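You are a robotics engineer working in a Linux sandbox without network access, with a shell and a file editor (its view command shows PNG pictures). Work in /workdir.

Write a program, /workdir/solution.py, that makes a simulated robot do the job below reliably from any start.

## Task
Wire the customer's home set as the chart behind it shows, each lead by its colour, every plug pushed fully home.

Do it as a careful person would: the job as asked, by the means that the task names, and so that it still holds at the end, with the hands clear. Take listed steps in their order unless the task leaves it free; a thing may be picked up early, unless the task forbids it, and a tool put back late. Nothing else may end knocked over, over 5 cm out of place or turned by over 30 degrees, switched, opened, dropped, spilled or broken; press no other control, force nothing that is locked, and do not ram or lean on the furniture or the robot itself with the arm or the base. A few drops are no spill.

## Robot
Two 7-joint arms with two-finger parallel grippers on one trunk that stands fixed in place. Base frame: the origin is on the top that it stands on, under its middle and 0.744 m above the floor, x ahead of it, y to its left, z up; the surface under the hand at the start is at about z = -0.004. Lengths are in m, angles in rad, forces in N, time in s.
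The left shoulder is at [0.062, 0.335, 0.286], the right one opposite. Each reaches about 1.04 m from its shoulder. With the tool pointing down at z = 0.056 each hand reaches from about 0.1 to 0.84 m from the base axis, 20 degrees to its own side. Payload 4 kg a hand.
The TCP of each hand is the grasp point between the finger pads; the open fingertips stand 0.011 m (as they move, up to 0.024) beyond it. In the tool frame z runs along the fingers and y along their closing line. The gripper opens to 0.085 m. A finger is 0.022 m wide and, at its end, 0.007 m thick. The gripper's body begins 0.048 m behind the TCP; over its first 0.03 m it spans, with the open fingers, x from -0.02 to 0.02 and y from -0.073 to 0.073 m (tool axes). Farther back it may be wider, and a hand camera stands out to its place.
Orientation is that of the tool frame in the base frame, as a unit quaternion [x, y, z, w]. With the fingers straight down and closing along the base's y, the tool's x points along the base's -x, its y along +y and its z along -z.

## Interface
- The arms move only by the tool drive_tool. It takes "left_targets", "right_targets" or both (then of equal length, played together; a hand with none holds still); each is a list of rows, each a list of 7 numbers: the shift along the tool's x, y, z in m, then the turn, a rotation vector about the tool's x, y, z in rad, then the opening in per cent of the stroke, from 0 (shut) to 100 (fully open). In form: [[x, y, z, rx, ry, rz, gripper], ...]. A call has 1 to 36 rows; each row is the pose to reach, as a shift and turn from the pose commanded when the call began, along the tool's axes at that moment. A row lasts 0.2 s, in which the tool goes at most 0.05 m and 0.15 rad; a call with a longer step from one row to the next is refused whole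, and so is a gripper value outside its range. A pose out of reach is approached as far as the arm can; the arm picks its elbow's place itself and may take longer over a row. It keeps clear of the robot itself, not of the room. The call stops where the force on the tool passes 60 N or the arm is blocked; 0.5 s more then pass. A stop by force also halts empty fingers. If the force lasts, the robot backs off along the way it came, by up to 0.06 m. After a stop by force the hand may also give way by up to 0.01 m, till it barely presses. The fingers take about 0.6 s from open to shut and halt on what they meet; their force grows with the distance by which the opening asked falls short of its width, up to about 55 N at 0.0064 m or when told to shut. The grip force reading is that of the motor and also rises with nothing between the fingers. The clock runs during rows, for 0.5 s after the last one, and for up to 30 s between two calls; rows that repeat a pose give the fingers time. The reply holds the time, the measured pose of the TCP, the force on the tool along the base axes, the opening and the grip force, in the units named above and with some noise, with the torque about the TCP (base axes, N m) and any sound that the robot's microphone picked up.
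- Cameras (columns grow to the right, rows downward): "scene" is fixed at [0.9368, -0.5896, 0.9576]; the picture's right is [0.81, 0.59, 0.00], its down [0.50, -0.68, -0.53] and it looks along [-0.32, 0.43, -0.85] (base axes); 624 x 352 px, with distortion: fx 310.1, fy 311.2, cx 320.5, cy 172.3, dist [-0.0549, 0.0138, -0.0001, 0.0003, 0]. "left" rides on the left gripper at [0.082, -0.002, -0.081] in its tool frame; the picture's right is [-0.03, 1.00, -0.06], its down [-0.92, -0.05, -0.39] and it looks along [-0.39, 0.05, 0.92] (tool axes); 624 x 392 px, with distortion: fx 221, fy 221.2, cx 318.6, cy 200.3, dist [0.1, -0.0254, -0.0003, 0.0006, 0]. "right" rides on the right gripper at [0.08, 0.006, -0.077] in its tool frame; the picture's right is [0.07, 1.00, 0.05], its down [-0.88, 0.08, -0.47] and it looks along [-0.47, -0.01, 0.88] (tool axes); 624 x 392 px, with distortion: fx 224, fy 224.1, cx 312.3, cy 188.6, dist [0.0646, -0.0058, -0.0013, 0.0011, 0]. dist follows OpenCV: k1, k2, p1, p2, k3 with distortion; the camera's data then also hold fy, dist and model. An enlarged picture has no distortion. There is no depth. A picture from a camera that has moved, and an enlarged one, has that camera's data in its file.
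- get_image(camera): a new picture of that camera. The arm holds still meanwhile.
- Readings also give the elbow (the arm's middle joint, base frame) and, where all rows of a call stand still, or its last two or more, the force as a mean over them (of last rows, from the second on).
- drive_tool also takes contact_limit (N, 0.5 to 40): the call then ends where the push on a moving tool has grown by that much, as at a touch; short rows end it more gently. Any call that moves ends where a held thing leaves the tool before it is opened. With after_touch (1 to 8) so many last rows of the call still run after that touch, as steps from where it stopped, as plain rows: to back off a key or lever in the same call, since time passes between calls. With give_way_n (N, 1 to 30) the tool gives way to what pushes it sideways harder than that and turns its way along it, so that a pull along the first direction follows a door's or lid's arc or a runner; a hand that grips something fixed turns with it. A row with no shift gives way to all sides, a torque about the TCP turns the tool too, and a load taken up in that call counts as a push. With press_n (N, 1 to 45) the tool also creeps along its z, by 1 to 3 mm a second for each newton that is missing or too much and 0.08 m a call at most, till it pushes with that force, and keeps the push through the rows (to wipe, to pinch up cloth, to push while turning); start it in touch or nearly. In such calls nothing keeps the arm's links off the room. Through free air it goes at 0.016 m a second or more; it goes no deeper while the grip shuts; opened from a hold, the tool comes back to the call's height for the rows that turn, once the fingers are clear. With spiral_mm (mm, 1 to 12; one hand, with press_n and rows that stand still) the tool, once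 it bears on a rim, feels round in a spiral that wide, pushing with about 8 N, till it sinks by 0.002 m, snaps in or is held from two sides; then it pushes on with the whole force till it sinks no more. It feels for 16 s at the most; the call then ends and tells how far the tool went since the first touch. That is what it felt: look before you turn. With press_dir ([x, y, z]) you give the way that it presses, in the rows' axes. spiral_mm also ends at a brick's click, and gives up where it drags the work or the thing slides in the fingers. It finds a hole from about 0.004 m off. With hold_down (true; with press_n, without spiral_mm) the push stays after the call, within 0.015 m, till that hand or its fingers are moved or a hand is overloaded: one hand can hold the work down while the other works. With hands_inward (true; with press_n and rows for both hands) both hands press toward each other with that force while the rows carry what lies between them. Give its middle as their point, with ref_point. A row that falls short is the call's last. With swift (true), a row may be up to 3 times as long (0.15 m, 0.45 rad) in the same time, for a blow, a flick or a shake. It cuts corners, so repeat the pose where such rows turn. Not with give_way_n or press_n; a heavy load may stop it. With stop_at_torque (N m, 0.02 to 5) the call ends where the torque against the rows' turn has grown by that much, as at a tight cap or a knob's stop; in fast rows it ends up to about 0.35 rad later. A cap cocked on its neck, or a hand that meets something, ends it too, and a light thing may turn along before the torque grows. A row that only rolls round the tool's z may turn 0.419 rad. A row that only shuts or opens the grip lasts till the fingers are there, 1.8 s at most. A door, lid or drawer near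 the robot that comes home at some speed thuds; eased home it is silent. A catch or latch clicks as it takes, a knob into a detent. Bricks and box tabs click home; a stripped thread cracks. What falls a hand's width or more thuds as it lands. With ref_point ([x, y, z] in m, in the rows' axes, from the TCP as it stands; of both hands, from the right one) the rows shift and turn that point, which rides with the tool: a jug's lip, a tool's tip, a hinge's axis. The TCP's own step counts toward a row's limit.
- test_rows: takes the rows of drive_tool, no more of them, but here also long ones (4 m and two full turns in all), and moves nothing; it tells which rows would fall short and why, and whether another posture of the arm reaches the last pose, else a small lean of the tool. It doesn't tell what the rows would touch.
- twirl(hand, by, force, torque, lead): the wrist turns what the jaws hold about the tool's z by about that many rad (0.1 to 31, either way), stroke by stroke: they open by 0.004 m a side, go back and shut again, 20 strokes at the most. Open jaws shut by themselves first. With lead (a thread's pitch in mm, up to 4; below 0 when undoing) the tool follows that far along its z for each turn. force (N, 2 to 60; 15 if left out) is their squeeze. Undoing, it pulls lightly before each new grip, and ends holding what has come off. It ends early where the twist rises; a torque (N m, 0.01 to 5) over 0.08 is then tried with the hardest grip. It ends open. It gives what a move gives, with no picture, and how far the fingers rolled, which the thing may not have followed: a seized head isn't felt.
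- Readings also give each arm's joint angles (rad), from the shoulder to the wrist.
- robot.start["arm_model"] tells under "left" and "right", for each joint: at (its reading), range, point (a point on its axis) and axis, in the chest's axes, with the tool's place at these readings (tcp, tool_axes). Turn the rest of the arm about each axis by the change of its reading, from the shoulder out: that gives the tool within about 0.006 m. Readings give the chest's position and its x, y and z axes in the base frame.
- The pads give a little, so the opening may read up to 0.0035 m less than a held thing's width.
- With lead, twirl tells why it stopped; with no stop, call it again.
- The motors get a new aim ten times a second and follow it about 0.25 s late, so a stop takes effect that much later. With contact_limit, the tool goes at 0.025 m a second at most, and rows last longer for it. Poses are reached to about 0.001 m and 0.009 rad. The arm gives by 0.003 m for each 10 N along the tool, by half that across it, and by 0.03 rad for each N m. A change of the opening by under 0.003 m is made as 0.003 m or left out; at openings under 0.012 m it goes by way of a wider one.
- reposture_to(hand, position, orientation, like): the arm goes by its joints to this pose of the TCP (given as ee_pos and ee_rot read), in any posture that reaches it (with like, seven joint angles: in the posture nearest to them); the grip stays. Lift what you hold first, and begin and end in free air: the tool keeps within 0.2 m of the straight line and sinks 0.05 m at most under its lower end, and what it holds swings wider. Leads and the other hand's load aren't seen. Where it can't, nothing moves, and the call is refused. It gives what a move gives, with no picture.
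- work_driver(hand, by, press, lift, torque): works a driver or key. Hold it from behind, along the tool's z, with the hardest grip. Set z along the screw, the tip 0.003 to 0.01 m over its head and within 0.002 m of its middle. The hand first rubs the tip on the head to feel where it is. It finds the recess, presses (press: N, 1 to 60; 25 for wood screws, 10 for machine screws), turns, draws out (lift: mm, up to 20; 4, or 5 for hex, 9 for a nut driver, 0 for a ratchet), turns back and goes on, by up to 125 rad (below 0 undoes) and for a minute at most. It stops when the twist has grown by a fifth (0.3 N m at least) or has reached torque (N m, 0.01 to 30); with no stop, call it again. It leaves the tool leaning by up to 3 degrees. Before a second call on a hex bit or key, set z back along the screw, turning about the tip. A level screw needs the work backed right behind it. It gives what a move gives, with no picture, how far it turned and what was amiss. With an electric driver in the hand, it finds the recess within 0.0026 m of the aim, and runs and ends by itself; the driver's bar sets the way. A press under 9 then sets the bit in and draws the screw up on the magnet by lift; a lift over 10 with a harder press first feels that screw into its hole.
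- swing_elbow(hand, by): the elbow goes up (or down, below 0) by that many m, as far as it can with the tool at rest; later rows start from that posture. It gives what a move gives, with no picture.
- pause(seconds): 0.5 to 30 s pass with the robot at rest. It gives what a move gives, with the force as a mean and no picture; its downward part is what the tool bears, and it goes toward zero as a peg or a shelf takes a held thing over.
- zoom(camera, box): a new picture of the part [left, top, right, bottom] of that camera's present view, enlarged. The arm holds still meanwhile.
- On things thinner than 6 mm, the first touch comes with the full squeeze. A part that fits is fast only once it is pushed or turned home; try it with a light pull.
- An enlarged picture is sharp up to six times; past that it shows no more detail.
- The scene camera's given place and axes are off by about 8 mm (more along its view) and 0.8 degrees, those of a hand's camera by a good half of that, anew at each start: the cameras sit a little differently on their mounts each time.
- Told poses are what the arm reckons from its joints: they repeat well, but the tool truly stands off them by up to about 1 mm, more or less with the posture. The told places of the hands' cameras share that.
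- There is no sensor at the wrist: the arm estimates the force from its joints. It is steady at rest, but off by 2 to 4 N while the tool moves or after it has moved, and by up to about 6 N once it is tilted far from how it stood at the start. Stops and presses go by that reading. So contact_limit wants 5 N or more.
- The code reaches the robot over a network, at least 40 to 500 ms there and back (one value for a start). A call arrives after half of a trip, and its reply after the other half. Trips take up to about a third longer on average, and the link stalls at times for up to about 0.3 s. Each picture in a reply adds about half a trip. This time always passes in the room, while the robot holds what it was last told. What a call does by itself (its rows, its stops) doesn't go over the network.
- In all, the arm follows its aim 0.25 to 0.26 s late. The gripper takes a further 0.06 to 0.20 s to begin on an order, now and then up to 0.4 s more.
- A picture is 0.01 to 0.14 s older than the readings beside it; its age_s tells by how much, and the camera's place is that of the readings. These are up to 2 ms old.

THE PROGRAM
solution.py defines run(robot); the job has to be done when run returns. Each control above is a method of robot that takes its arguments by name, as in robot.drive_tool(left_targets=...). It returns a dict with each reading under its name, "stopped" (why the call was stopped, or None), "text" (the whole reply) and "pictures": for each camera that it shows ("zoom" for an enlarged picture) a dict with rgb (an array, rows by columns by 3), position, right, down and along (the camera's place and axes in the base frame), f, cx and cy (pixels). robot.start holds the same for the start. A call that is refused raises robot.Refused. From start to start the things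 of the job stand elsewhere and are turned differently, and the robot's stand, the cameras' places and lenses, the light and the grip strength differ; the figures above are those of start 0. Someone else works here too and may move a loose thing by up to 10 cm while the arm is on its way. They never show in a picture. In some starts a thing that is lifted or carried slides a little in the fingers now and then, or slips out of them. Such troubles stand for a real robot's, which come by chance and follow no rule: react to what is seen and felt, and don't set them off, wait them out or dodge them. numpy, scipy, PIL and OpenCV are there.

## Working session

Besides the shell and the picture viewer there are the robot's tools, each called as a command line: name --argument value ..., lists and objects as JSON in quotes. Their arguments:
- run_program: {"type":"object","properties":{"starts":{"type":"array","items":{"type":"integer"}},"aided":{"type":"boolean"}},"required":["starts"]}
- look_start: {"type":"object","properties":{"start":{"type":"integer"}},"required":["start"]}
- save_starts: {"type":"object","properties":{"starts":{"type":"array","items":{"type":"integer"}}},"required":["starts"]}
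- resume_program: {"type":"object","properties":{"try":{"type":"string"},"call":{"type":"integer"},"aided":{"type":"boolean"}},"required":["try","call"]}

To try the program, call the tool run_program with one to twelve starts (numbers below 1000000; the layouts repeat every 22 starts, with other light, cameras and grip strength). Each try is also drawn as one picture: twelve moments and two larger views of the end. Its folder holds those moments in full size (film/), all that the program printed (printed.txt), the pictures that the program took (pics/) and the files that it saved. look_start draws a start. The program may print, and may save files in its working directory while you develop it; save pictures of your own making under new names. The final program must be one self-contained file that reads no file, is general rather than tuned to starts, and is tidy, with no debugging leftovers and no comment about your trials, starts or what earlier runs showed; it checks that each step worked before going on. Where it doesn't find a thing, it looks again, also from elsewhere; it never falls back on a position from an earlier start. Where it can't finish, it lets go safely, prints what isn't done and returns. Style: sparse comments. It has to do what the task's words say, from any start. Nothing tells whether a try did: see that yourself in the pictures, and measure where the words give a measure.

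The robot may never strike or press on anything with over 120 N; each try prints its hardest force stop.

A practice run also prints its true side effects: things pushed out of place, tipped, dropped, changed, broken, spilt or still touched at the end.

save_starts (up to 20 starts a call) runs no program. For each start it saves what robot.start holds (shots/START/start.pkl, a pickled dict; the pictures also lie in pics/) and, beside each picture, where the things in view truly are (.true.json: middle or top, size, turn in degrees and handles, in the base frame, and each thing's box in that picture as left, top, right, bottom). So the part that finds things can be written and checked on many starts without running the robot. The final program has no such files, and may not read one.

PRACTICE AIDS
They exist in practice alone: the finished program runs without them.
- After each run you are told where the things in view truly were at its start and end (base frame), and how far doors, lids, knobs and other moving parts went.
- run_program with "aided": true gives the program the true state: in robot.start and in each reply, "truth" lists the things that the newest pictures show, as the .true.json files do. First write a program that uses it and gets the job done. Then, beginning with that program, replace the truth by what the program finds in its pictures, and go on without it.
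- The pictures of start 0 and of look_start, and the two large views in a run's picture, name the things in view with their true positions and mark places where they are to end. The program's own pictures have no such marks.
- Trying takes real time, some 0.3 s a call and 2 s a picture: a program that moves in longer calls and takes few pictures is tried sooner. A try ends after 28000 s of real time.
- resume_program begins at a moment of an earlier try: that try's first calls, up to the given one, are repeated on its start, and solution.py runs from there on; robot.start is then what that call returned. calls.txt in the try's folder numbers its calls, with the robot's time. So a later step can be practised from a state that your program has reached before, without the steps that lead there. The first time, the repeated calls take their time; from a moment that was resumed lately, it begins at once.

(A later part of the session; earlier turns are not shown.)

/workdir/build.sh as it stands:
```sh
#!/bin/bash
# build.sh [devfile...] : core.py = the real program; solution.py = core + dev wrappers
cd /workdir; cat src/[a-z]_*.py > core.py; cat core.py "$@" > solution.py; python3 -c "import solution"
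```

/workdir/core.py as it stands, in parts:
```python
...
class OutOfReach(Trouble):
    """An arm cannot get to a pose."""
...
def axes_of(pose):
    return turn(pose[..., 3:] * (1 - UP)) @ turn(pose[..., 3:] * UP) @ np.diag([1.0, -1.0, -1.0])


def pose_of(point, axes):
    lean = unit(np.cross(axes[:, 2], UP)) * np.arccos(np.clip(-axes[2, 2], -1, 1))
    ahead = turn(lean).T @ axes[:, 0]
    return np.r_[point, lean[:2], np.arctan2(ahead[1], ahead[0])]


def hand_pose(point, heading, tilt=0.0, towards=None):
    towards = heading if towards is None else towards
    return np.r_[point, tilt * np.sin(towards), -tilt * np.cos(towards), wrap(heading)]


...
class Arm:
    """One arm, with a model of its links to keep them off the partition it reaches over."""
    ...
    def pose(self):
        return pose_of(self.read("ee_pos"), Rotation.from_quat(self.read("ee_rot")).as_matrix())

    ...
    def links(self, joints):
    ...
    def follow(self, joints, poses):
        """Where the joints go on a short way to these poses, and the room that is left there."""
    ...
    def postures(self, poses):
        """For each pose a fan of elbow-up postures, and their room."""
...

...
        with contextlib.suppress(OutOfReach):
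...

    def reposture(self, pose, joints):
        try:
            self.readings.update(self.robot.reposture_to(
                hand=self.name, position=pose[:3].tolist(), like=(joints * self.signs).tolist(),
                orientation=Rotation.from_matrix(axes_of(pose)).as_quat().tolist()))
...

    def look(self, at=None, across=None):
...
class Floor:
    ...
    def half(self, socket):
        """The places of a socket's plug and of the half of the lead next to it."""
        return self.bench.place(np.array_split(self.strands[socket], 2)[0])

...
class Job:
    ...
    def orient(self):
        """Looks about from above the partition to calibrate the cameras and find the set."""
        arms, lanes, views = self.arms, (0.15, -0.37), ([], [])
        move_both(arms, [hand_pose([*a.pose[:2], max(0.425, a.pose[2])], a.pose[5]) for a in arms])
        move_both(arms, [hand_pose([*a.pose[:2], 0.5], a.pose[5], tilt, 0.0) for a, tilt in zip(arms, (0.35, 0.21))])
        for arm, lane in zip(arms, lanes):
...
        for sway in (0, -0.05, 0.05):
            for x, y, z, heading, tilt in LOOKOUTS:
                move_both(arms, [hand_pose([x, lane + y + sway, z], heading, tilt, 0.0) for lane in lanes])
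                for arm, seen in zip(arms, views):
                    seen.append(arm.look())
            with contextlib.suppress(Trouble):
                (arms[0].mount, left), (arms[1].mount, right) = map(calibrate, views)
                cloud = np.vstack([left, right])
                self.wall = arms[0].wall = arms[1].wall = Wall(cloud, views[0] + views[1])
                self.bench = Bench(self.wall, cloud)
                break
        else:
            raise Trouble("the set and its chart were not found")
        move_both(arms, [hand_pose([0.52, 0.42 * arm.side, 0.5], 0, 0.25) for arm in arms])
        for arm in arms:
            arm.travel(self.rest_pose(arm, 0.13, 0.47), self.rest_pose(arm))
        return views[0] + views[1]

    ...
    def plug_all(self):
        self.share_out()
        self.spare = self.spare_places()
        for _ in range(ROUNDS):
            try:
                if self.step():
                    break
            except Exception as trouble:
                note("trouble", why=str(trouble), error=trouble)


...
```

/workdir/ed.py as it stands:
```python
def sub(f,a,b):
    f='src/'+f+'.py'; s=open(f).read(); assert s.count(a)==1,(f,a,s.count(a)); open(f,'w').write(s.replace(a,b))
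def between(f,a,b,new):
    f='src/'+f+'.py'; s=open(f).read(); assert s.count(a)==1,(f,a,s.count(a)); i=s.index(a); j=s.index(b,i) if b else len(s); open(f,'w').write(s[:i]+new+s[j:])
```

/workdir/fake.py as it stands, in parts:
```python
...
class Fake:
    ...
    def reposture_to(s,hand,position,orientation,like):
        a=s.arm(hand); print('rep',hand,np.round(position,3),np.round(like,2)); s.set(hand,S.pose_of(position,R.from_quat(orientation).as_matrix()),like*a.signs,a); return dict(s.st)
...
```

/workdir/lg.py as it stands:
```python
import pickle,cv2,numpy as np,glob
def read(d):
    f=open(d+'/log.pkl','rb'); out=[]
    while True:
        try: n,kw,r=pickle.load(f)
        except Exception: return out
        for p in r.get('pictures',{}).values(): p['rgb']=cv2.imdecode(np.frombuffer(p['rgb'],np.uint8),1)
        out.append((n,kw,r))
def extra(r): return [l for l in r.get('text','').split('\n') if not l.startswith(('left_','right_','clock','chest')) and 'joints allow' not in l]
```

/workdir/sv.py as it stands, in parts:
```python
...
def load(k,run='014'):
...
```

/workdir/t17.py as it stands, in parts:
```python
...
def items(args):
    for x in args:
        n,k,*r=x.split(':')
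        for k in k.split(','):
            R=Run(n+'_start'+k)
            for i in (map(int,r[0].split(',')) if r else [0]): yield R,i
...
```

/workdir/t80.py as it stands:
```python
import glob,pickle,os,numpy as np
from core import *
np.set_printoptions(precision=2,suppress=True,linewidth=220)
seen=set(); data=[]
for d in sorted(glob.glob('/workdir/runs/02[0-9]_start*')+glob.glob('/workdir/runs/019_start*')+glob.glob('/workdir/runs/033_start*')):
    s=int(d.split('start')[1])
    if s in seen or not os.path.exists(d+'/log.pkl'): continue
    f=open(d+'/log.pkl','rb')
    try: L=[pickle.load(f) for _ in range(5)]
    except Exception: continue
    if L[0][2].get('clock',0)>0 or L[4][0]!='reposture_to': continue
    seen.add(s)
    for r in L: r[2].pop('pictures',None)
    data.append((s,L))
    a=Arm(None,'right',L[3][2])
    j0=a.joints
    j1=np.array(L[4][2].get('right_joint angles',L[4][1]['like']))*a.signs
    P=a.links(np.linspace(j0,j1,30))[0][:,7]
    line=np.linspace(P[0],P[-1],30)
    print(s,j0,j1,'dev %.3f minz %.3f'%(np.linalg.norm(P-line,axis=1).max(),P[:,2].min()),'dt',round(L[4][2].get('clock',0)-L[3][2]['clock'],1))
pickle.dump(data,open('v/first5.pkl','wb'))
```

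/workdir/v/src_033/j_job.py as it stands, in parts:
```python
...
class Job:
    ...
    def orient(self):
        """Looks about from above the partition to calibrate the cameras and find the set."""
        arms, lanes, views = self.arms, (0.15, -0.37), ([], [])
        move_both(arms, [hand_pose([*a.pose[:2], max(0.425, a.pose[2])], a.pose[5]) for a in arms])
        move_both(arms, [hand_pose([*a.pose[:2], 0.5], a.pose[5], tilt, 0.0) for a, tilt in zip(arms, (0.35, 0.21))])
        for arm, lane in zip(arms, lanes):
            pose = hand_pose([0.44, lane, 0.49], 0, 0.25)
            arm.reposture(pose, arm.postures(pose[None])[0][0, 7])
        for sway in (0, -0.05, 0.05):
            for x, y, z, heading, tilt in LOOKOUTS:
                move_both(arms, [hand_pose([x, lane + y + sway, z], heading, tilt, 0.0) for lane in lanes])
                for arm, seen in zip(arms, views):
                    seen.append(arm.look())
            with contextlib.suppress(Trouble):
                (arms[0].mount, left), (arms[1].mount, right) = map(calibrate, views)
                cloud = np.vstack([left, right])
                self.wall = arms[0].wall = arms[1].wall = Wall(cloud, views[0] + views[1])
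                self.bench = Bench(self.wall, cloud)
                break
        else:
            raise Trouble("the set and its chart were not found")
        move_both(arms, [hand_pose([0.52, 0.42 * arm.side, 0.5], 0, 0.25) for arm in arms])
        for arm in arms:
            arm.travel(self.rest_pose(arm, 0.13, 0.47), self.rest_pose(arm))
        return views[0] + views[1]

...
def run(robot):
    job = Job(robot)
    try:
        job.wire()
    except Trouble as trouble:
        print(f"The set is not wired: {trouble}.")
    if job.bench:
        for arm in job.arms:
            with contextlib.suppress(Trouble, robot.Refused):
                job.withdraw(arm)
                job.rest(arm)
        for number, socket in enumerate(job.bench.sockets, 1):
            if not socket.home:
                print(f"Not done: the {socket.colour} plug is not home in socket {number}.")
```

```bash
cd /workdir && python - <<'E'
from ed import *
sub('c_arm','''    def reposture(self, pose, joints):
        self.readings.update(self.robot.reposture_to(
            hand=self.name, position=pose[:3].tolist(), like=(joints * self.signs).tolist(),
            orientation=Rotation.from_matrix(axes_of(pose)).as_quat().tolist()))
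''','''    def turn_about(self, pose):
        """Goes by the joints to a pose with the elbow up, in two stages so that the hand does not sink."""
        goal = self.postures(pose[None])[0][0, 7]
        halfway = (self.joints + goal) / 2
        with contextlib.suppress(OutOfReach):
            self.reposture(pose_of((self.pose + pose)[:3] / 2, self.links(halfway[None])[2][0]), halfway)
        self.reposture(pose, goal)

    def reposture(self, pose, joints):
        try:
            self.readings.update(self.robot.reposture_to(
                hand=self.name, position=pose[:3].tolist(), like=(joints * self.signs).tolist(),
                orientation=Rotation.from_matrix(axes_of(pose)).as_quat().tolist()))
        except self.robot.Refused as refusal:
            raise OutOfReach(f"the {self.name} arm cannot change its posture") from refusal
''')
sub('j_job','''            pose = hand_pose([0.44, lane, 0.49], 0, 0.25)
            arm.reposture(pose, arm.postures(pose[None])[0][0, 7])
''','''            arm.turn_about(hand_pose([0.44, lane, 0.49], 0, 0.25))
''')
sub('j_job','''    except Trouble as trouble:
        print(f"The set is not wired: {trouble}.")''','''    except Exception as trouble:
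        print(f"The set is not wired: {trouble}.")''')
E
./build.sh devlog.py
cat > t81.py <<'E'
import pickle,numpy as np
from core import *
np.set_printoptions(precision=2,suppress=True,linewidth=220)
out=[]
for s,L in pickle.load(open('v/first5.pkl','rb')):
  for name,lane in (('left',0.15),('right',-0.37)):
    a=Arm(None,name,L[2][2]); pose=hand_pose([0.44, lane, 0.49], 0, 0.25)
    goal=a.postures(pose[None])[0][0,7]; half=(a.joints+goal)/2
    st=pose_of((a.pose+pose)[:3]/2,a.links(half[None])[2][0])
    j=a.follow(a.follow(half[None],st)[0],st)
    P=a.links(np.vstack([np.linspace(a.joints,j[0][0],20),np.linspace(j[0][0],goal,20)]))[0][:,7]
    out.append((P[:,2].min(),s,name,j[0][0],j[1][0],st))
for o in sorted(out,key=lambda o:o[0])[:6]: print('%.3f'%o[0],*o[1:])
print(min(o[4] for o in out))
E
python t81.py; python rv.py -t 033 | cut -c1-200 | head -120
```

```text
0.481 149 right [-0.6   0.25  0.92  1.06 -0.33  1.9  -1.43] 0.005975133300484192 [ 0.44 -0.35  0.49 -0.1  -0.04  1.63]
0.483 66 right [-0.62  0.22  0.89  1.08 -0.28  1.86 -1.45] 0.0072442093408392515 [ 0.44 -0.35  0.5  -0.08 -0.07  1.62]
0.484 86 right [-0.6   0.21  0.86  1.09 -0.27  1.84 -1.45] 0.00791034604922786 [ 0.44 -0.34  0.49 -0.08 -0.08  1.62]
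0.484 25 right [-0.57  0.21  0.84  1.09 -0.27  1.83 -1.44] 0.008034707533016076 [ 0.44 -0.34  0.49 -0.08 -0.09  1.62]
0.484 151 right [-0.57  0.2   0.83  1.1  -0.26  1.82 -1.44] 0.008276650039704505 [ 0.44 -0.34  0.49 -0.08 -0.1   1.61]
0.485 71 right [-0.53  0.21  0.81  1.09 -0.27  1.82 -1.43] 0.008362307956089946 [ 0.45 -0.33  0.49 -0.09 -0.1   1.62]
0.005975133300484192
== 033_start142 L10 cpu [411] t [2269.2] red4:28 gre0:16 blu7:22 bla3:36 bla1:22 red5:22 yel9:22 whi10:28 yel6:28 blu8:16 gre2:22 
0 n89 l red(75,510|8) s0.8>5!600 i0.9 z7 st4(56,592|5) c4.5 t0.37 HAUL30(127,518) w2.4
1 n125 r black(170,52|-2) s1.0>3!80 i0.9 z6 st11(64,82|0) c1.8 t0.45 TOW319 w11.6
23 n832 l white(31,744|-9) s0.8>11 i0.5 z5 SQ c0.0 t0.08 w20.5 ih0.27[-0.2] P 5.5/9 3.4/14 -0.7/14* -0.7/22* seat0.2[-0.9,-0.2]
27 n973 FINAL min0.26 gap-1.0,-0.3
   n 28 {}
== 033_start143 L11 cpu [309] t [1907.0] red4:28 gre2:28 bla3:28 whi10:22 whi11:22 yel9:22 bla1:28 gre0:22 blu7:16 yel6:22 blu8:22 red5:16 
2 n156 l yellow(112,546|10) s0.8>6!540 i0.8 z6 st14(50,539|0) c1.9 t0.47 TOW319 w14.8
3 n189 r blue(130,288|71) s0.8>7!380 i0.8 z7 st3(95,333|-80) c0.9 t0.34 ROLL1.6 w2.8
14 n546 r blue(37,356|-55) s0.8>7!400 i0.7 z10 st3(52,392|-6) c2.2 t0.08 TOW320 w6.9
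24 n878 FINAL min0.59 gap-0.4,0.0
   n 25 {}
== 033_start144 L12 cpu [318] t [1938.6] blu8:16 red4:36 red5:22 blu7:22 bla1:22 yel6:22 whi11:36 bla3:36 gre2:36 yel9:22 whi10:36 gre0:22 
5 n235 r yellow(89,628|-19) s0.9>9!700 i0.9 z6 st14(49,697|4) c2.0 t0.45 TOW318 w14.8
24 n900 FINAL min0.60 gap-0.7,0.1
   n 25 {}
== 033_start145 L13 cpu [469] t [2810.3] bla1:28 blu8:22 whi10:28 yel9:16 whi11:36 gre2:22 gre0:22 bla3:36 red4:22 red5:36 yel6:16 blu7:22 
30 n1044 r blue(70,522|-64) s0.8>7 i0.8 z11 st4(49,443|-4) c2.3 t0.15 SNAG w1.5 seat1.0[-0.7,0.1] !! the right arm was stopped: stopped in row 5 (right hand): th
33 n1143 FINAL min0.68 gap-1.0,0.2
   n 34 {}
== 033_start146 L14 cpu [303] t [1802.7] gre2:22 yel9:22 red4:28 bla1:28 bla3:22 red5:22 whi11:22 blu7:22 blu8:22 yel6:22 gre0:16 
0 n88 l white(136,745|44) s1.1>10 i1.0 z6 st4(15,635|4) c4.1 t0.45 HAUL30(173,780) w2.5
17 n644 l white(21,645|1) s1.0>10 i1.1 z7 SQ c0.0 t0.00 w19.5 ih1.03[0.2] P 6.9/8 6.8/14 6.7/9 6.0/16 3.5/19 -0.2/22* -0.3/29* seat1.1[-0.0,-0.1]
22 n831 FINAL min0.77 gap-0.8,-0.0
   n 23 {}
== 033_start147 L15 cpu [499] t [2637.2] whi11:46 yel9:16 yel6:22 blu8:22 blu7:22 red5:16 red4:22 gre2:28 bla3:28 gre0:22 bla1:16 whi10:22 
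1 n121 l white(126,680|-37) s1.0>10!600 i1.0 z6 st20(47,610|-3) c2.3 t0.55 TOW319 w20.4
2 n160 r red(63,413|-61) s1.0>4!340 i1.0 z6 st14(66,341|-5) c2.3 t0.26 TOW319 w14.3
12 n467 l white(37,615|28) s1.1>10!680 i1.0 z5 st4(65,684|30) c4.5 t0.37 HAUL45(98,636) h0.03[0.1,-0.3] w3.1
22 n797 r green(55,28|36) s0.9>0!120 i0.9 z6 st14(64,131|3) c1.5 t0.08 TOW320 w14.8
24 n854 r red(63,209|68) s0.9>4!160 i1.0 z9 st3(67,158|5) c0.4 t0.28 ROLL-1.6 w5.9 !! it slipped from the fingers
34 n1200 FINAL min0.62 gap-0.6,0.2
   n 35 {}
== 033_start148 L16 cpu [229] t [2004.5] blu8:22 gre2:16 bla3:28 red4:28 red5:22 whi10:36 whi11:28 yel9:22 bla1:22 yel6:22 gre0:22 blu7:22 
6 n399 l yellow(109,632|-8) s0.8>9!600 i0.8 z6 st14(64,600|-7) c1.6 t0.21 TOW320 w14.8
17 n793 miss1 l blue(-26,455|-5) s0.0>7!420 i0.6 z9 st3(44,421|-3) c3.5 t0.13 HAUL30(25,448) ROLL-1.3 h0.59[2.3,-0.2] w2.2
19 n856 FINAL min0.59 gap-0.9,-0.0
   n 20 {}
== 033_start149 L17 cpu [] t [12.0]  CRASH Refused('it found no way there; nothing moved') [('run', 2158), ('wire', 2137), ('orient', 1600), ('reposture', 458), ('call', 2193), ('call', 68), ('_answer
   n 0 {}
== 033_start150 L18 cpu [227] t [1512.4] yel9:22 blu7:16 whi10:28 red4:28 whi11:28 gre0:22 bla3:22 gre2:22 yel6:22 bla1:28 blu8:28 red5:22 
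1 n118 r green(182,172|17) s0.8>0!20 i0.8 z6 st14(65,29|1) c1.8 t0.55 TOW319 w14.7
8 n362 r red(53,403|-24) s0.9>5 i0.8 z6 st4(61,345|-63) c4.5 t0.37 HAUL55(121,372) h0.49[-0.2,0.0] w2.1
19 n754 FINAL min0.77 gap-0.9,0.0
   n 20 {}
== 033_start151 L19 cpu [228] t [1472.1] bla3:22 red4:22 gre0:28 yel9:22 bla1:22 red5:16 whi10:28 blu7:16 yel6:22 blu8:22 gre2:22 
13 n537 l white(58,769|-15) s0.8>11 i0.8 z6 SQ c0.0 t0.08 w20.5 ih0.44[-0.2] P 6.3/9 5.9/14 2.6/14 -0.4/22* -0.4/25* seat0.3[-0.3,0.2]
18 n717 FINAL min0.30 gap-0.4,0.1
   n 19 {}
```

```bash
cd /workdir && cat t71.py; cat t72.py; sed -n 265,390p src/j_job.py
```

```text
from rv import *
import glob
for n in sorted(glob.glob('runs/02[4-6]_*')):
    for nm,kw,r in lg.read(n):
        if nm!='note' and 'leant' in r.get('text',''): print(n,r['n'],nm,lg.extra(r))
from rv import *
import glob,pickle
from multiprocessing import Pool
def gaps(A):
    joints=A.joints[None]
    points, hinges, _ = A.links(joints); outward = hinges[:, 3] * A.side
    ends = [(points[:, 2], points[:, 3] + 0.0127 * outward),(points[:, 3], points[:, 5]), (points[:, 5], points[:, 7])]
    g=[]
    for (a, b), (share, bend, radius) in zip(ends, LINK_SHAPES):
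        bend, radius = (np.interp(np.linspace(0, 1, 32), share, v)[:, None] for v in (bend, radius))
        balls = np.linspace(a, b, 32) + bend[..., None] * outward
        d=(A.wall.distance(balls) - radius)[:,0]; k=d.argmin()
        p=balls[k,0]; e=1e-4; n=-np.array([A.wall.distance(p+e*x)-A.wall.distance(p) for x in np.eye(3)])/e
        ax=unit(b-a)[0]; 
        g+=[d.min(),k/31,np.degrees(np.arctan2(n@outward[0],n@np.cross(hinges[0,3],ax)))]
    return g
def one(n):
    R=Run(n[5:]); out=[]
    if not R.bench: return n,None,[]
    for w,r in R.ev:
        if w=='call' and r['n']>30:
            h=r['kw'].get('hand') or ('left' if 'left_targets' in r['kw'] else 'right'); A=Arm(None,h,r); A.wall=R.wall
            out.append([r['n'],A.side,('upper arm leant' in r['text'])+2*('forearm leant' in r['text']),*gaps(A),*R.bench.local(A.links(A.joints[None])[0][0,5])])
    C=np.array([s.centre for s in R.bench.sockets]); o=R.wall.out(C)
    return n,(o[0],o[-1],R.wall.top-C[0,2],R.wall.thickness,R.wall.heading),np.array(out)
if __name__=='__main__':
    D=list(Pool(2).imap(one,sorted(glob.glob('runs/019_*')+glob.glob('runs/02[0-6]_*'))))
    pickle.dump(D,open('v/gaps.pkl','wb'))
    for n,w,o in D:
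        if w is None: continue
        print(n[5:],np.round(1000*np.array(w),1),'min',np.round(1000*o[:,[3,6,9]].min(0),1),'leant',[(int(r[0]),int(r[2]),round(1000*r[3],1),round(r[4],2),round(r[5]),round(1000*r[6],1),round(r[7],2),round(r[8])) for r in o[o[:,2]>0].tolist()][:3])
        for arm in self.arms:
            served = lanes[arm.serves(bench.spot(0.065 + lanes).T)]
            outs = [np.where(self.handiness(arm, dummies(out + 0.01 + served)) > 4, out, 0.035) for out in (0.05, 0.065)]
            places += list(np.max(outs, 0) + served)
        places = np.unique(places)
        for arm in self.arms:
            served = arm.serves(bench.spot(places).T)
            nearer = dummies(places + 0.015j * arm.side)
            leaning = hands_on(nearer, [bench.heading] * len(places), 0.4, arm.bearing(bench.spot(places)))
            takes.append(served & (self.handiness(arm, dummies(places)) > 4))
            lays.append(takes[-1] | served & (arm.slack(leaning) > 0))
        return places, np.array(takes), np.array(lays)

    def choose(self):
        """The next move: the socket whose plug it is, the arm, the plug's next place, and whether it goes in."""
        bench, sockets, (spare, takes, lays) = self.bench, self.bench.sockets, self.spare
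        plugs = [self.loose.get(socket) or bench.seated(socket) for socket in sockets]
        places = np.r_[bench.place(np.array([plug.middle for plug in [*plugs, *map(bench.seated, sockets)]])), spare]
        fills = np.array([[socket in arm.sockets for socket in sockets] for arm in self.arms])
        now = np.array([self.handiness(arm, plugs, own) for arm, own in zip(self.arms, fills)])
        loose, tries, doubts = np.transpose([(socket in self.loose, self.tries[socket], self.doubt(plug))
                                             for socket, plug in zip(sockets, plugs)])
        ready = now.max(0) > np.where(tries < PATIENCE, 4, 1.8)
        states = np.c_[np.diag(np.where(loose, ready, PLUGGED)), PLUGGED * np.eye(len(sockets), dtype=int), fills.T @ takes]
        remote = (now.max(0) < np.where(doubts, 4, 1.8)) & (places.real[:len(plugs)] > 0.09)
        now = np.where(now >= np.minimum(now.max(0) - 0.2, 1.8), now, -9)
        takes, lays = (np.c_[now > -9, fills, reached] for reached in (takes, lays))
        self.agenda = Agenda(sockets, self.floor, places, states, takes.T @ lays, remote, 0.15 * tries ** 2)
        plan = self.agenda.plan(np.minimum(0.1 * (doubts + tries) + [0.5 * (not plug.score) for plug in plugs], 0.9))
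        number, goal = plan[0]
        note("plan", plan=[(n, places[g], states[n, g] == PLUGGED) for n, g in plan], cost=self.agenda.cost, covers=self.floor.covers, links=self.floor.links, remote=remote)
        worth = now[:, number] + 5 * lays[:, goal] + self.chance.uniform(0, 2 * doubts[number], 2)
        worth -= [99 * (not arm.serves(plugs[number].middle, 0.03)) for arm in self.arms]
        return sockets[number], self.arms[np.argmax(worth)], places[goal], states[number, goal] == PLUGGED

    def far_mate(self, socket):
        """The plug at the lead's other end, if that lies out of reach."""
        mate = self.agenda.mates[self.bench.sockets.index(socket)]
        return self.loose.get(self.bench.sockets[mate]) if self.agenda.remote[mate] else None

    def plan_grasp(self, arm, socket, plug, spot, views, plugging=False):
        """The best grasp within reach near a spot; a square one only if it can go on to the socket."""
        others = [other for other in [*self.loose.values(), *self.bench.plugged()]
                  if np.linalg.norm(other.middle - plug.middle) > (0.01 if other.score else 0.03)]
        relief = Relief(self.bench, spot, plug, views, others)
        note("inspected", plug=plug, others=others, table=self.bench.table, spot=spot)
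        doubt = self.doubt(plug)
        whim = functools.partial(self.chance.uniform, 0, 0.8 * min(doubt + self.tries[socket] // PATIENCE, 3))
        sites = [*cable_sites(relief, spot), *(plug_sites(plug) if np.allclose(spot, plug.tail) else ())]
        grasps = list(possible_grasps(plug, sites, relief, whim))
        grasps = ([g for g in grasps if g.square and plugging and (self.tries[socket] >= PATIENCE or not g.slanting)]
                  + [replace(g, square=False, cost=g.cost + 1.5 / (1 + doubt)) for g in grasps])
        grasps.sort(key=lambda grasp: grasp.cost)
        for first in range(0, len(grasps), 80):
            batch = grasps[first:first + 80]
            slack = arm.slack([grasp.pose for grasp in batch])
            for i in np.argsort([grasp.cost for grasp in batch] - 50 * slack.clip(0, 0.005)):
                grasp = batch[i]
                if (slack[i] > 0 and self.bench.clears([grasp.pose], grasp.opening)[0]
                        and arm.spans(grasp.pose, shifted(grasp.pose, HOVER * UP))
                        and (not grasp.square or self.can_insert(arm, [grasp], socket)[0])):
                    return grasp
        raise OutOfReach("the fingers cannot get at it")

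    def plan_haul(self, socket, plug):
        """An arm and a grasp on the nearest free stretch of the cable of a plug that cannot be taken itself."""
        points = self.floor.strands[socket][13:-18]
        headings = np.arctan2(*np.gradient(points, axis=0).T[1::-1])
        stand_ins = [self.bench.lying(plug.colour, *where) for where in zip(points, headings)]
        reach = np.array([self.handiness(arm, stand_ins, False) for arm in self.arms])
        costs = np.interp(STRIDE * np.arange(len(points)), (0, 0.12, 0.3), (0, 0.12, 1))
        costs += 0.04 * self.floor.crowding(plug.colour, self.bench.place(points))
        costs += np.interp(reach.max(0), (0, 0.5, 1.2, 2.2), (2, 1.2, 0.2, 0))
        best = np.argmin(costs + [0.3 * self.doubt(stand_in, self.hauls) for stand_in in stand_ins])
        self.hauls.append(stand_ins[best])
        arm, spot = self.arms[np.argmax(reach[:, best])], points[best]
        note("haul", spot=spot, distance=0.03 + STRIDE * best)
        return arm, self.plan_grasp(arm, socket, plug, spot, self.close_views(arm, spot))

    def resting_pose(self, arm, grasp, socket, place):
        """The hand's pose for laying a plug down near a place, free and handy for plugging in."""
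        bench, plug, agenda = self.bench, grasp.plug, self.agenda
        number, tip = bench.sockets.index(socket), grasp.tip
        mate = agenda.places[agenda.mates[number]]
        along, trail = bench.local(tip)[1], np.linalg.norm((plug.middle - tip)[:2])
        hauling = trail > 0.065
        if hauling:
            trail = max(trail, STRIDE * np.linalg.norm(self.floor.strands[socket] - tip, axis=1).argmin() - 0.03)
        whim = 0.02 * np.clip(self.tries[socket] - PATIENCE, 0, 5) * self.chance.uniform(-1, 1)
        lanes = np.arange(min(along, place.imag) - 0.12, max(along, place.imag) + 0.13, 0.01)
        spots = grid(bench.point(0, 0), bench.normal, np.arange(0.04, 0.17, 0.015), bench.along, lanes).reshape(-1, 3)
        toppling = plug.on_side and not hauling and self.tries[socket] % 3 < 2
        swing = wrap(bench.heading - plug.heading)
        stances = [*itertools.product((0, swing / 2, 0.9 * swing), (0.1, 0.22, 0.4), [bench.heading]),
                   *itertools.product([0.9 * swing], (0.3, 0.37, 0.42), [arm.bearing(bench.spot(place))])]
        if toppling:
            stances += itertools.product((swing - 1.5, swing + 1.5), (0.48, 0.56), [bench.heading])
        poses, goals, costs = [], [], []
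        for swing, *lean in stances:
            heading = np.clip(grasp.pose[5] + swing, -WIDEST_TURN, WIDEST_TURN)
            held = replace(grasp, pose=hand_pose(np.zeros(3), heading, *lean))
            axes, laid = axes_of(held.pose), grasp.plug_at(held.pose)
            lowest = min(max(laid.lowest, held.tip[2] - 0.012), (hand_points(round(grasp.width + 0.008, 3)) @ axes[2]).min())
            for spot in spots:
                if hauling:
                    behind = (plug.middle + 0.25 * (spot - tip) - spot) * (1 - UP)
                    dragged = spot + unit(behind) * min(np.linalg.norm(behind), trail)
                    goals.append(bench.lying(plug.colour, dragged, np.arctan2(-behind[1], -behind[0])))
                    pull = np.linalg.norm((plug.middle - spot)[:2]) - trail
                    cost = 30 * max(np.linalg.norm(spot - tip) - 0.09, 0) + 40 * max(0.05 - pull, 0)
                else:
                    goals.append(bench.lying(plug.colour, spot + laid.middle - held.tip, laid.heading))
                    cost = 0.3 * abs(laid.state[4]) + (20 if toppling else 0.8) * abs(np.sin(laid.state[5]))
                    cost += 3 * max(-laid.state[4] - 0.25, 0) + over(0.025, np.linalg.norm(goals[-1].middle - plug.middle), 0.02)
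                taut = abs(bench.place(spot) - mate) + trail - 0.33
                poses.append(shifted(held.pose, spot - held.tip * (1 - UP) + (0.001 - lowest) * UP))
                costs.append(cost + 30 * max(taut, 0) + 0.8 * (1 - np.cos(goals[-1].heading - bench.heading)))
        poses, places = np.array(poses), bench.place(np.array([goal.middle for goal in goals]))
        costs += 40 * np.maximum(min(place.real, 0.05) - places.real, 0)
        costs += 10 * np.abs((places - place).real) + (4 if hauling else 12) * np.abs((places - place).imag - whim)
        astray = between(np.delete(agenda.places[agenda.numbers], number), place, places).sum(1)
        costs += self.floor.crowding(plug.colour, places)
        costs += (0.15 if hauling else 1) * (TANGLE * astray + agenda.strain(number, places - mate, 1))
        costs += self.chance.uniform(0, 0.15 * self.tries[socket], len(costs))
        costs += 9 * ~bench.holds(np.array([goal.middle for goal in goals]))
        for batch in np.array_split(np.argsort(costs), len(costs) // 250 + 1):
```

```bash
cd /workdir && grep -n "turn_about" src/*.py solution.py; cat > t71.py <<'E'
import lg,glob,sys,collections,re
for n in sorted(glob.glob(f'runs/{sys.argv[1]}_*')):
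    c=collections.Counter()
    for nm,kw,r in lg.read(n):
        if nm=='note': 
            if kw=='trouble': c['TROUBLE '+r['why'][:70]+str(r.get('error',''))]+=1
            continue
        if 'refused' in r: c['REFUSED '+r['refused']]+=1
        if nm in('zoom','start'): continue
        for l in lg.extra(r):
            if l.strip(): c[re.sub(r'[-\d.]+','#',l)[:130]]+=1
        if 'leant' in r.get('text',''): print(n,r['n'],nm,lg.extra(r))
    print(n)
    for k,v in c.items(): print('    ',v,k)
E
python t71.py 033
```

```text
src/c_arm.py:206:    def turn_about(self, pose):
src/j_job.py:104:            arm.turn_about(hand_pose([0.44, lane, 0.49], 0, 0.25))
solution.py:457:    def turn_about(self, pose):
solution.py:1610:            arm.turn_about(hand_pose([0.44, lane, 0.49], 0, 0.25))
runs/033_start142
     12 heard: snap
runs/033_start143
     12 heard: snap
runs/033_start144
     12 heard: snap
runs/033_start145
     1 left hand out of reach, approached as far as the arm can: row # (row #: joint # at its end (# is at the shoulder); short by # m an
     12 heard: snap
     3 stopped in row # (right hand): the force on the tool changed by as much as was asked; the commanded pose now lies on the row's lin
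     1 TROUBLE the right arm was stopped: stopped in row 5 (right hand): the force on
runs/033_start146
     12 heard: snap
runs/033_start147
     12 heard: snap
     1 TROUBLE it slipped from the fingers
runs/033_start148
     12 heard: snap
runs/033_start149
     1 REFUSED it found no way there; nothing moved
runs/033_start150
     12 heard: snap
     1 stopped in row # (right hand): the force on the tool changed by as much as was asked; the commanded pose now lies on the row's lin
runs/033_start151
     12 heard: snap
```

```bash
cd /workdir && cat src/b_view.py src/d_wall.py src/e_socket.py
```

```text
# Cameras

class View:
    """An undistorted picture with its camera."""

    def __init__(self, picture, mount, hand=None, opening=None, cast=0.0):
        self.hand, self.opening, self.cast = hand, opening, cast
        self.rgb = np.ascontiguousarray(picture["rgb"], np.uint8)
        self.f = picture["f"]
        self.centre = np.array([picture["cx"], picture["cy"]]) - 0.5
        self.told_eye = np.array(picture["position"])
        self.told_axes = np.column_stack([picture[k] for k in ("right", "down", "along")])
        self.remount(mount)

    def remount(self, mount):
        self.eye = self.told_eye + self.told_axes @ mount[:3]
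        self.axes = self.told_axes @ turn(mount[3:])
        self.cut_out = self.colours = None

    def project(self, points):
        local = (points - self.eye) @ self.axes
        return self.centre + self.f * local[..., :2] / np.maximum(local[..., 2:], 1e-3)

    def sights(self, pixels):
        flat = (np.asarray(pixels) - self.centre) / self.f
        return np.concatenate([flat, np.ones_like(flat[..., :1])], -1)

    def ground(self, z):
        """Where each pixel's ray meets a level plane."""
        height, width = self.rgb.shape[:2]
        rays = self.sights(np.dstack(np.meshgrid(np.arange(width), np.arange(height)))) @ self.axes.T
        return self.eye + rays * (self.eye[2] - z) / np.maximum(-rays[..., 2:], 1e-3)

    def sample(self, points, image=None):
        """The picture at a 2-D array of points; NaN where they are out of view."""
        image = np.asarray(self.rgb if image is None else image, np.float32)
        pixels = np.float32(np.clip(self.project(points), -9, 9999))
        return cv2.remap(image, pixels, None, cv2.INTER_LINEAR, borderValue=(np.nan,) * 4)

    def hand_mask(self):
        """The pixels that the gripper's own fingers hide."""
        mask = np.zeros(self.rgb.shape[:2], np.uint8)
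        for part in finger_parts(self.opening):
            corners = self.project(self.hand[:3] + part @ axes_of(self.hand).T)
            cv2.fillConvexPoly(mask, cv2.convexHull(np.int32(np.round(corners))), 1)
        return cv2.dilate(mask, np.ones((3, 3)), iterations=1 + int(self.f / 400)) > 0

    def unhidden(self):
        if self.cut_out is None:
            self.cut_out = np.float32(np.where(self.hand_mask()[..., None], np.nan, self.rgb))
        return self.cut_out


def match_features(views):
    sift, found, pairs = cv2.SIFT_create(contrastThreshold=0.015), {}, []
    for i, view in enumerate(views):
        keys, codes = sift.detectAndCompute(cv2.cvtColor(view.rgb, cv2.COLOR_RGB2GRAY), None)
        small = np.array([key.size < 10 for key in keys])
        if small.sum() > 10:
            found[i] = view.sights(cv2.KeyPoint_convert(keys)[small] - 0.25), codes[small]
    for i, j in itertools.combinations(found, 2):
        if np.linalg.norm(views[i].eye - views[j].eye) < 0.03:
            continue
        for best, second in cv2.BFMatcher().knnMatch(found[i][1], found[j][1], k=2):
            a, b = found[i][0][best.queryIdx], found[j][0][best.trainIdx]
            if best.distance < 0.75 * second.distance and np.linalg.norm(a - b) > 0.02:
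                pairs.append([i, j, *a, *b])
    return np.array(pairs).reshape(-1, 8)


def locate_pads(views):
    """Where the point between the open finger pads lies in the camera's axes."""
    view, tool = views[0], axes_of(views[0].hand)
    # In mm from the tip of a pad's inner face; the first three run round its light flank.
    edges = np.array([[[11, 7, -4], [11, 7, -36]], [[11, 6.5, -37.5], [11, 2, -37.5]],
                      [[11, 1.2, -36], [11, 1.2, -4]], [[-11, 0, -25], [-11, 0, -4]],
                      [[-7, 0, 0], [7, 0, 0]], [[10, 1.5, -1], [10, 6.5, -1]]]) / 1000
    edges += [0, view.opening / 2, finger_reach(view.opening)]
    edges = view.hand[:3] + np.vstack([edges, edges[:, ::-1] * [1, -1, 1]]) @ tool.T
    normals = unit(view.project(edges[:, 1]) - view.project(edges[:, 0]))[:, ::-1] * [-1, 1]
    points = np.linspace(edges[:, 0], edges[:, 1], 12)
    grey = np.mean([np.log(v.rgb.mean(2) + 10) for v in views if v.f == view.f], 0)
    slope = np.dstack([ndimage.gaussian_filter(grey, 0.8, order) for order in ((0, 1), (1, 0))])
    shift = np.zeros(3)
    for step, across, along in ((0.0005, 7, 24), (0.0001, 4, 6)):
        trials = np.mgrid[-across:across + 1, -across:across + 1, -along:along + 1]
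        trials = shift + step * trials.reshape(3, -1).T @ tool.T
        seen = view.sample(trials[:, None] + points.reshape(-1, 3), slope)
        rise = (np.nan_to_num(seen).reshape(-1, *points.shape[:2], 2).mean(1) * normals).sum(2)
        strength = np.where(np.arange(12) % 6 < 3, np.maximum(rise, 0), np.abs(rise))
        shift = trials[np.argmax(np.sqrt(strength + 0.01).sum(1))]
    return (view.hand[:3] + shift - view.eye) @ view.axes


def calibrate(views):
    """Finds how a camera truly sits on its hand. Returns that and the points it saw."""
    pairs = match_features(views)
    told_eyes = np.array([view.told_eye for view in views])
    told_axes = np.array([view.told_axes for view in views])
    f = np.array([view.f for view in views])

    def cross_rays(mount, pairs):
        i, j = pairs[:, :2].astype(int).T
        eyes, axes = told_eyes + told_axes @ mount[:3], told_axes @ turn(mount[3:])
        a = np.einsum("nij,nj->ni", axes[i], pairs[:, 2:5])
        b = np.einsum("nij,nj->ni", axes[j], pairs[:, 5:8])
        base, normal = eyes[j] - eyes[i], np.cross(a, b)
        slope = np.c_[np.einsum("nji,nj->ni", axes[i], np.cross(b, base))[:, :2] / f[i, None],
                      np.einsum("nji,nj->ni", axes[j], np.cross(a, base))[:, :2] / f[j, None]]
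        miss = (normal * base).sum(1) / np.linalg.norm(slope, axis=1)
        spread = (normal ** 2).sum(1) + 1e-12
        depth = (np.cross(base, b) * normal).sum(1) / spread
        return miss, depth, spread, eyes[i] + a * depth[:, None]

    def misfit(mount):
        views[0].remount(mount)
        tcp = (views[0].hand[:3] - views[0].eye) @ views[0].axes
        return np.r_[cross_rays(mount, pairs[good])[0] / 0.3, mount / 0.01,
                     np.repeat([(tcp - seen) / 0.0002 for seen in pads], 30)]

    mount, pads = np.zeros(6), []
    for gate in (8, 4, 2, 1.2, 1):
        miss, depth, spread, points = cross_rays(mount, pairs)
        good = (np.abs(miss) < gate) & (depth > 0.14) & (depth < 3)
        if good.sum() < 40:
            raise Trouble("a hand camera shows too little to be calibrated")
        mount = least_squares(misfit, mount, loss="soft_l1", x_scale=0.01).x
        for view in views:
            view.remount(mount)
        if 1 < gate <= 2:
            pads = [locate_pads(views)]
    return mount, points[good & (spread > 0.015)]


# The partition and its chart

WALL_CAP = 0.005


class Wall:
    """The partition, found from the points on its chart and the edges of its top."""

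    def __init__(self, cloud, views):
        self.heading = 0.0
        for step, count in ((0.02, 20), (0.003, 8)):
            trials = self.heading + step * np.arange(-count, count + 1)
            sharpness = [sum((self.edges(view, heading)[1] ** 2).sum() for view in views)
                         for heading in trials]
            self.heading = trials[0] + step * peak(sharpness)
        self.normal, self.along = level(self.heading), level(self.heading + np.pi / 2)
        depth = cloud @ self.normal
        raised = (cloud[:, 2] > 0.1) & (cloud[:, 2] < 0.4) & (depth > 0.15) & (depth < 0.6)
        near = (np.abs(depth - np.arange(0.15, 0.6, 0.002)[:, None]) < 0.005) & raised
        chart = cloud[near[near.sum(1).argmax()]]
        if len(chart) < 12:
            raise Trouble("the partition with the chart was not found")
        depths = np.median(chart @ self.normal) + np.arange(-0.04, 0.006, 0.0005)
        heights = np.arange(0.36, 0.45, 0.0005)[:, None]
        front, back = 0, 0
        for view in views:
            angles, edges = self.edges(view, self.heading)
            seen = np.arctan2(view.eye @ self.normal - depths, view.eye[2] - heights)
            front = front + np.interp(seen, angles, edges.mean(1))
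            back = back + np.interp(seen, angles, np.abs(edges).max(1))
        row, column = np.unravel_index(np.argmax(front[:, 64:]), front[:, 64:].shape)
        row = min(row + round(WALL_CAP / 0.0005), len(heights) - 1)
        self.origin, self.top = depths[64 + column] * self.normal, heights[row, 0]
        self.thickness = depths[64 + column] - depths[np.argmax(back[row, :column + 36])]

    @staticmethod
    def edges(view, heading):
        """Strength of the level edges that run square to a heading, by their angle from plumb."""
        angles = np.arange(-0.2, 1.4, 0.003)
        rays = view.eye - np.sin(angles)[:, None] * level(heading) - np.cos(angles)[:, None] * UP
        fan = rays[:, None] + np.linspace(-1.2, 1.2, 120)[:, None] * level(heading + np.pi / 2)
        slope = ndimage.gaussian_filter1d(np.log(view.sample(fan) + 10), 1.2, 0, order=1)
        return angles, np.nan_to_num(np.clip(slope, -0.05, 0.05)).sum(1)

    def point(self, out, along, z):
        return self.origin + out * self.normal + along * self.along + z * UP

    def out(self, points):
        return (points - self.origin) @ self.normal

    def distance(self, points):
        aside = np.maximum(np.abs(self.out(points) + self.thickness / 2) - self.thickness / 2, 0)
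        return np.hypot(aside, np.maximum(points[..., 2] - self.top, 0))


HUES = {"red": 35, "yellow": 80, "green": 147, "blue": -117}


def read_chart(views, wall, sockets):
    """The colour of the wire that the chart, a scale drawing of the row, runs to each socket."""
    places = np.array([socket.centre @ wall.along for socket in sockets])
    middle, pixel = (places[0] + places[-1]) / 2, 0.001
    plane = grid(wall.point(0, middle, wall.top), UP, np.arange(-0.26, -0.1, 0.004),
                 wall.along, np.arange(-0.6, 0.6, pixel))
    total, count = 0, 0
    for view in views:
        if wall.out(view.eye) > 0.1:
            shown = np.log(view.sample(plane, view.unhidden()) + 10)
            ink = shown - np.nanmedian(np.vstack([shown[:, 300:900].reshape(-1, 3), np.ones(3)]), 0)
            weight = np.isfinite(ink) * (unit(view.eye - plane) @ wall.normal)[..., None] ** 8
            total, count = total + weight * np.nan_to_num(ink), count + weight
    ink = ndimage.uniform_filter(total / (count + 1e-9), (6, 5, 1))
    _, hue, strength = tint((ink - ndimage.median_filter(ink, (1, 45, 1)))[:, :, None])
    match = strength / (strength + 0.06) * np.exp(8 * np.cos(np.radians(hue - list(HUES.values()))) - 8)
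    trials = np.mgrid[0.55:1.05:0.004, -0.1:0.1:0.002].reshape(2, -1, 1)
    square = [socket.shape == "square" for socket in sockets]
    columns = ((0.6 + trials[1] + trials[0] * (places[square] - middle)) / pixel).astype(int)
    worth = np.array([np.sqrt(row[columns].max(2)).sum(1) for row in match])
    row, trial = np.unravel_index(worth.argmax(), worth.shape)
    table = match[row, columns[trial]]
    wires = [list(HUES)[k] for k in table.argmax(1)]
    if sorted(wires) != sorted(2 * list(HUES)) or table.max(1).min() < 0.3:
        raise Trouble("the chart could not be read")
    return [{"round": "black", "flat": "white"}.get(socket.shape) or wires.pop(0) for socket in sockets]
# Sockets

SOCKET_HEIGHT, DEVICE_HEIGHT = 0.033, 0.058
AERIAL_SETBACK, AERIAL_HEIGHT = 0.065, 0.19
COUNTER = 0.19  # room between the first socket and the counter beside the table
SOCKET_SIZES = {"square": (0.013, 0.0093), "round": (0.0057, 0.0057), "flat": (0.015, 0.005)}


@dataclass(eq=False)
class Socket:
    shape: str
    centre: np.ndarray
    colour: str = ""
    filled: bool = False
    home: bool = False
    tugged: bool = False
    gap: float = 0.0
    pushes: int = 0


def socket_blobs(view, middle, heading):
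    """Dark blobs of a socket's shape on the upright plane through a point: (shape, place)."""
    pixel = 0.00025
    plane = grid(middle, UP, np.arange(-0.03, 0.03, pixel),
                 level(heading + np.pi / 2), np.arange(-0.1, 0.1, pixel))
    grey = np.nan_to_num(view.sample(plane, view.unhidden()).mean(2))
    hits = []
    for threshold in range(12, 240, 4):
        count, labels, stats, centres = cv2.connectedComponentsWithStats(np.uint8(grey < threshold))
        for i in np.flatnonzero((stats[:, 4] > 300) & (stats[:, 4] < 3000)):
            size = np.sqrt(12 * np.var(np.nonzero(labels == i), axis=1))[::-1]
            for shape, wanted in SOCKET_SIZES.items():
                if np.abs(size * pixel - wanted).max() < 0.0012 and stats[i, 4] > 0.95 * size.prod():
                    hits.append((shape, centres[i]))
    blobs = []
    while hits:
        same = [np.linalg.norm(centre - hits[0][1]) < 12 for _, centre in hits]
        shapes, centres = map(np.array, zip(*itertools.compress(hits, same)))
        shape = max(SOCKET_SIZES, key=list(shapes).count)
        column, row = pixel * np.median(centres[shapes == shape], 0)
        if sum(same) >= 2:
            blobs.append((shape, plane[0, 0] + row * UP + column * level(heading + np.pi / 2)))
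        hits = list(itertools.compress(hits, np.logical_not(same)))
    return blobs


def locate_sockets(sightings, bench):
    """Crosses the rays to the blobs; keeps what stands at a socket's height, in the row's order."""
    rays = []
    for view, shape, place in sightings:
        ray = unit(place - view.eye)
        place = on_level(view.eye, place, bench.table + SOCKET_HEIGHT)
        rays.append((view.eye, shape, place, np.eye(3) - np.outer(ray, ray)))
    crossings = []
    while rays:
        same = [r[1] == rays[0][1] and np.linalg.norm(r[2] - rays[0][2]) < 0.008 for r in rays]
        eyes, shapes, _, across = zip(*itertools.compress(rays, same))
        rays = list(itertools.compress(rays, np.logical_not(same)))
        if np.linalg.eigvalsh(sum(across))[0] > 0.01:
            centre = np.linalg.solve(sum(across), sum(m @ eye for m, eye in zip(across, eyes)))
            if abs(centre[2] - bench.table - SOCKET_HEIGHT) < 0.008:
                crossings.append((shapes[0], centre, np.mean(eyes, 0)))
    heights = [centre[2] for _, centre, _ in crossings]
    sockets = [Socket(shape, on_level(eye, centre, np.median(heights))) for shape, centre, eye in crossings]
    fronts = [socket.centre @ bench.normal for socket in sockets]
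    sockets = [socket for socket, front in zip(sockets, fronts) if abs(front - np.median(fronts)) < 0.004]
    return sorted(sockets, key=lambda socket: socket.centre @ bench.along)


class Bench:
    """The table in front of the row of devices."""

    def __init__(self, wall, cloud):
        self.heading, self.normal, self.along = wall.heading, wall.normal, wall.along
        cloud = cloud[(wall.out(cloud) > 0.05) & (wall.out(cloud) < 0.55)]
        self.table = np.median(cloud[np.abs(cloud[:, 2]) < 0.04, 2]) - 0.008
        tops = cloud[(wall.out(cloud) < 0.45) & (np.abs(cloud[:, 2] - self.table - 0.053) < 0.012)]
        if len(tops) < 20:
            raise Trouble("the devices were not found")
        tops = tops[np.abs(tops @ wall.along - np.percentile(tops @ wall.along, [8, 92]).mean()) < 0.5]
        first, last = np.percentile(tops @ wall.along, [1, 99]) + [0.04, 0]
        self.origin = wall.point(np.percentile(wall.out(tops), 90) + 0.005, first, 0)
        self.length, self.sockets, self.sizes = last - first, [], []

    def align(self, sockets):
        out, along, _ = self.local(np.array([socket.centre for socket in sockets]))
        self.origin = self.point(np.median(out), along[0], -self.table)
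        self.length, self.sockets = along[-1] - along[0], sockets
        self.rescale(1.0)

    def rescale(self, size):
        """Takes in a measured size of the set, on which the sockets' height over the table depends."""
        self.sizes.append(size)
        self.table = self.sockets[0].centre[2] - SOCKET_HEIGHT * np.median(self.sizes)

    def point(self, out, along, height=0.0):
        return self.origin + out * self.normal + along * self.along + (self.table + height) * UP

    def local(self, points):
        """Distance from the devices' fronts, from the first socket along the row, and height."""
        offset = points - self.origin
        return offset @ self.normal, offset @ self.along, points[..., 2] - self.table

    def place(self, points):
        out, along, _ = self.local(points)
        return out + 1j * along

    def spot(self, places, heights=0.0):
        return self.point(*(np.asarray(v)[..., None] for v in (places.real, places.imag, heights)))

    def holds(self, points, margin=0.0):
        out, along, _ = self.local(points)
        beside = np.abs(along - self.length / 2) > self.length / 2 + 0.055
        return (out > -0.04 * beside - margin) & (out < 0.29) & (along > -0.2) & (along < self.length + 0.22 - out / 5)

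    def clears(self, poses, opening=0.03):
        """Whether the hand stays off the devices and the counter in these poses."""
        poses = np.array(poses)
        hand = hand_points(round(opening, 3)) @ axes_of(poses).swapaxes(1, 2)
        out, along, height = self.local(poses[:, None, :3] + hand)
        inside = (out < 0.002) & (height < DEVICE_HEIGHT) | (out < -AERIAL_SETBACK) & (height < AERIAL_HEIGHT)
        return ~(inside | (along < -COUNTER)).any(1)

    def seated(self, socket):
        return Plug(socket.colour, np.r_[socket.centre, self.heading, 0, 0, 1])

    def lying(self, colour, middle, heading):
        length, _, height = KINDS[colour].body
        return Plug(colour, np.r_[(middle - level(heading) * length / 2)[:2], self.table + height / 2, heading, 0, 0, 1])

    def plugged(self):
        return [self.seated(socket) for socket in self.sockets if socket.filled]
```

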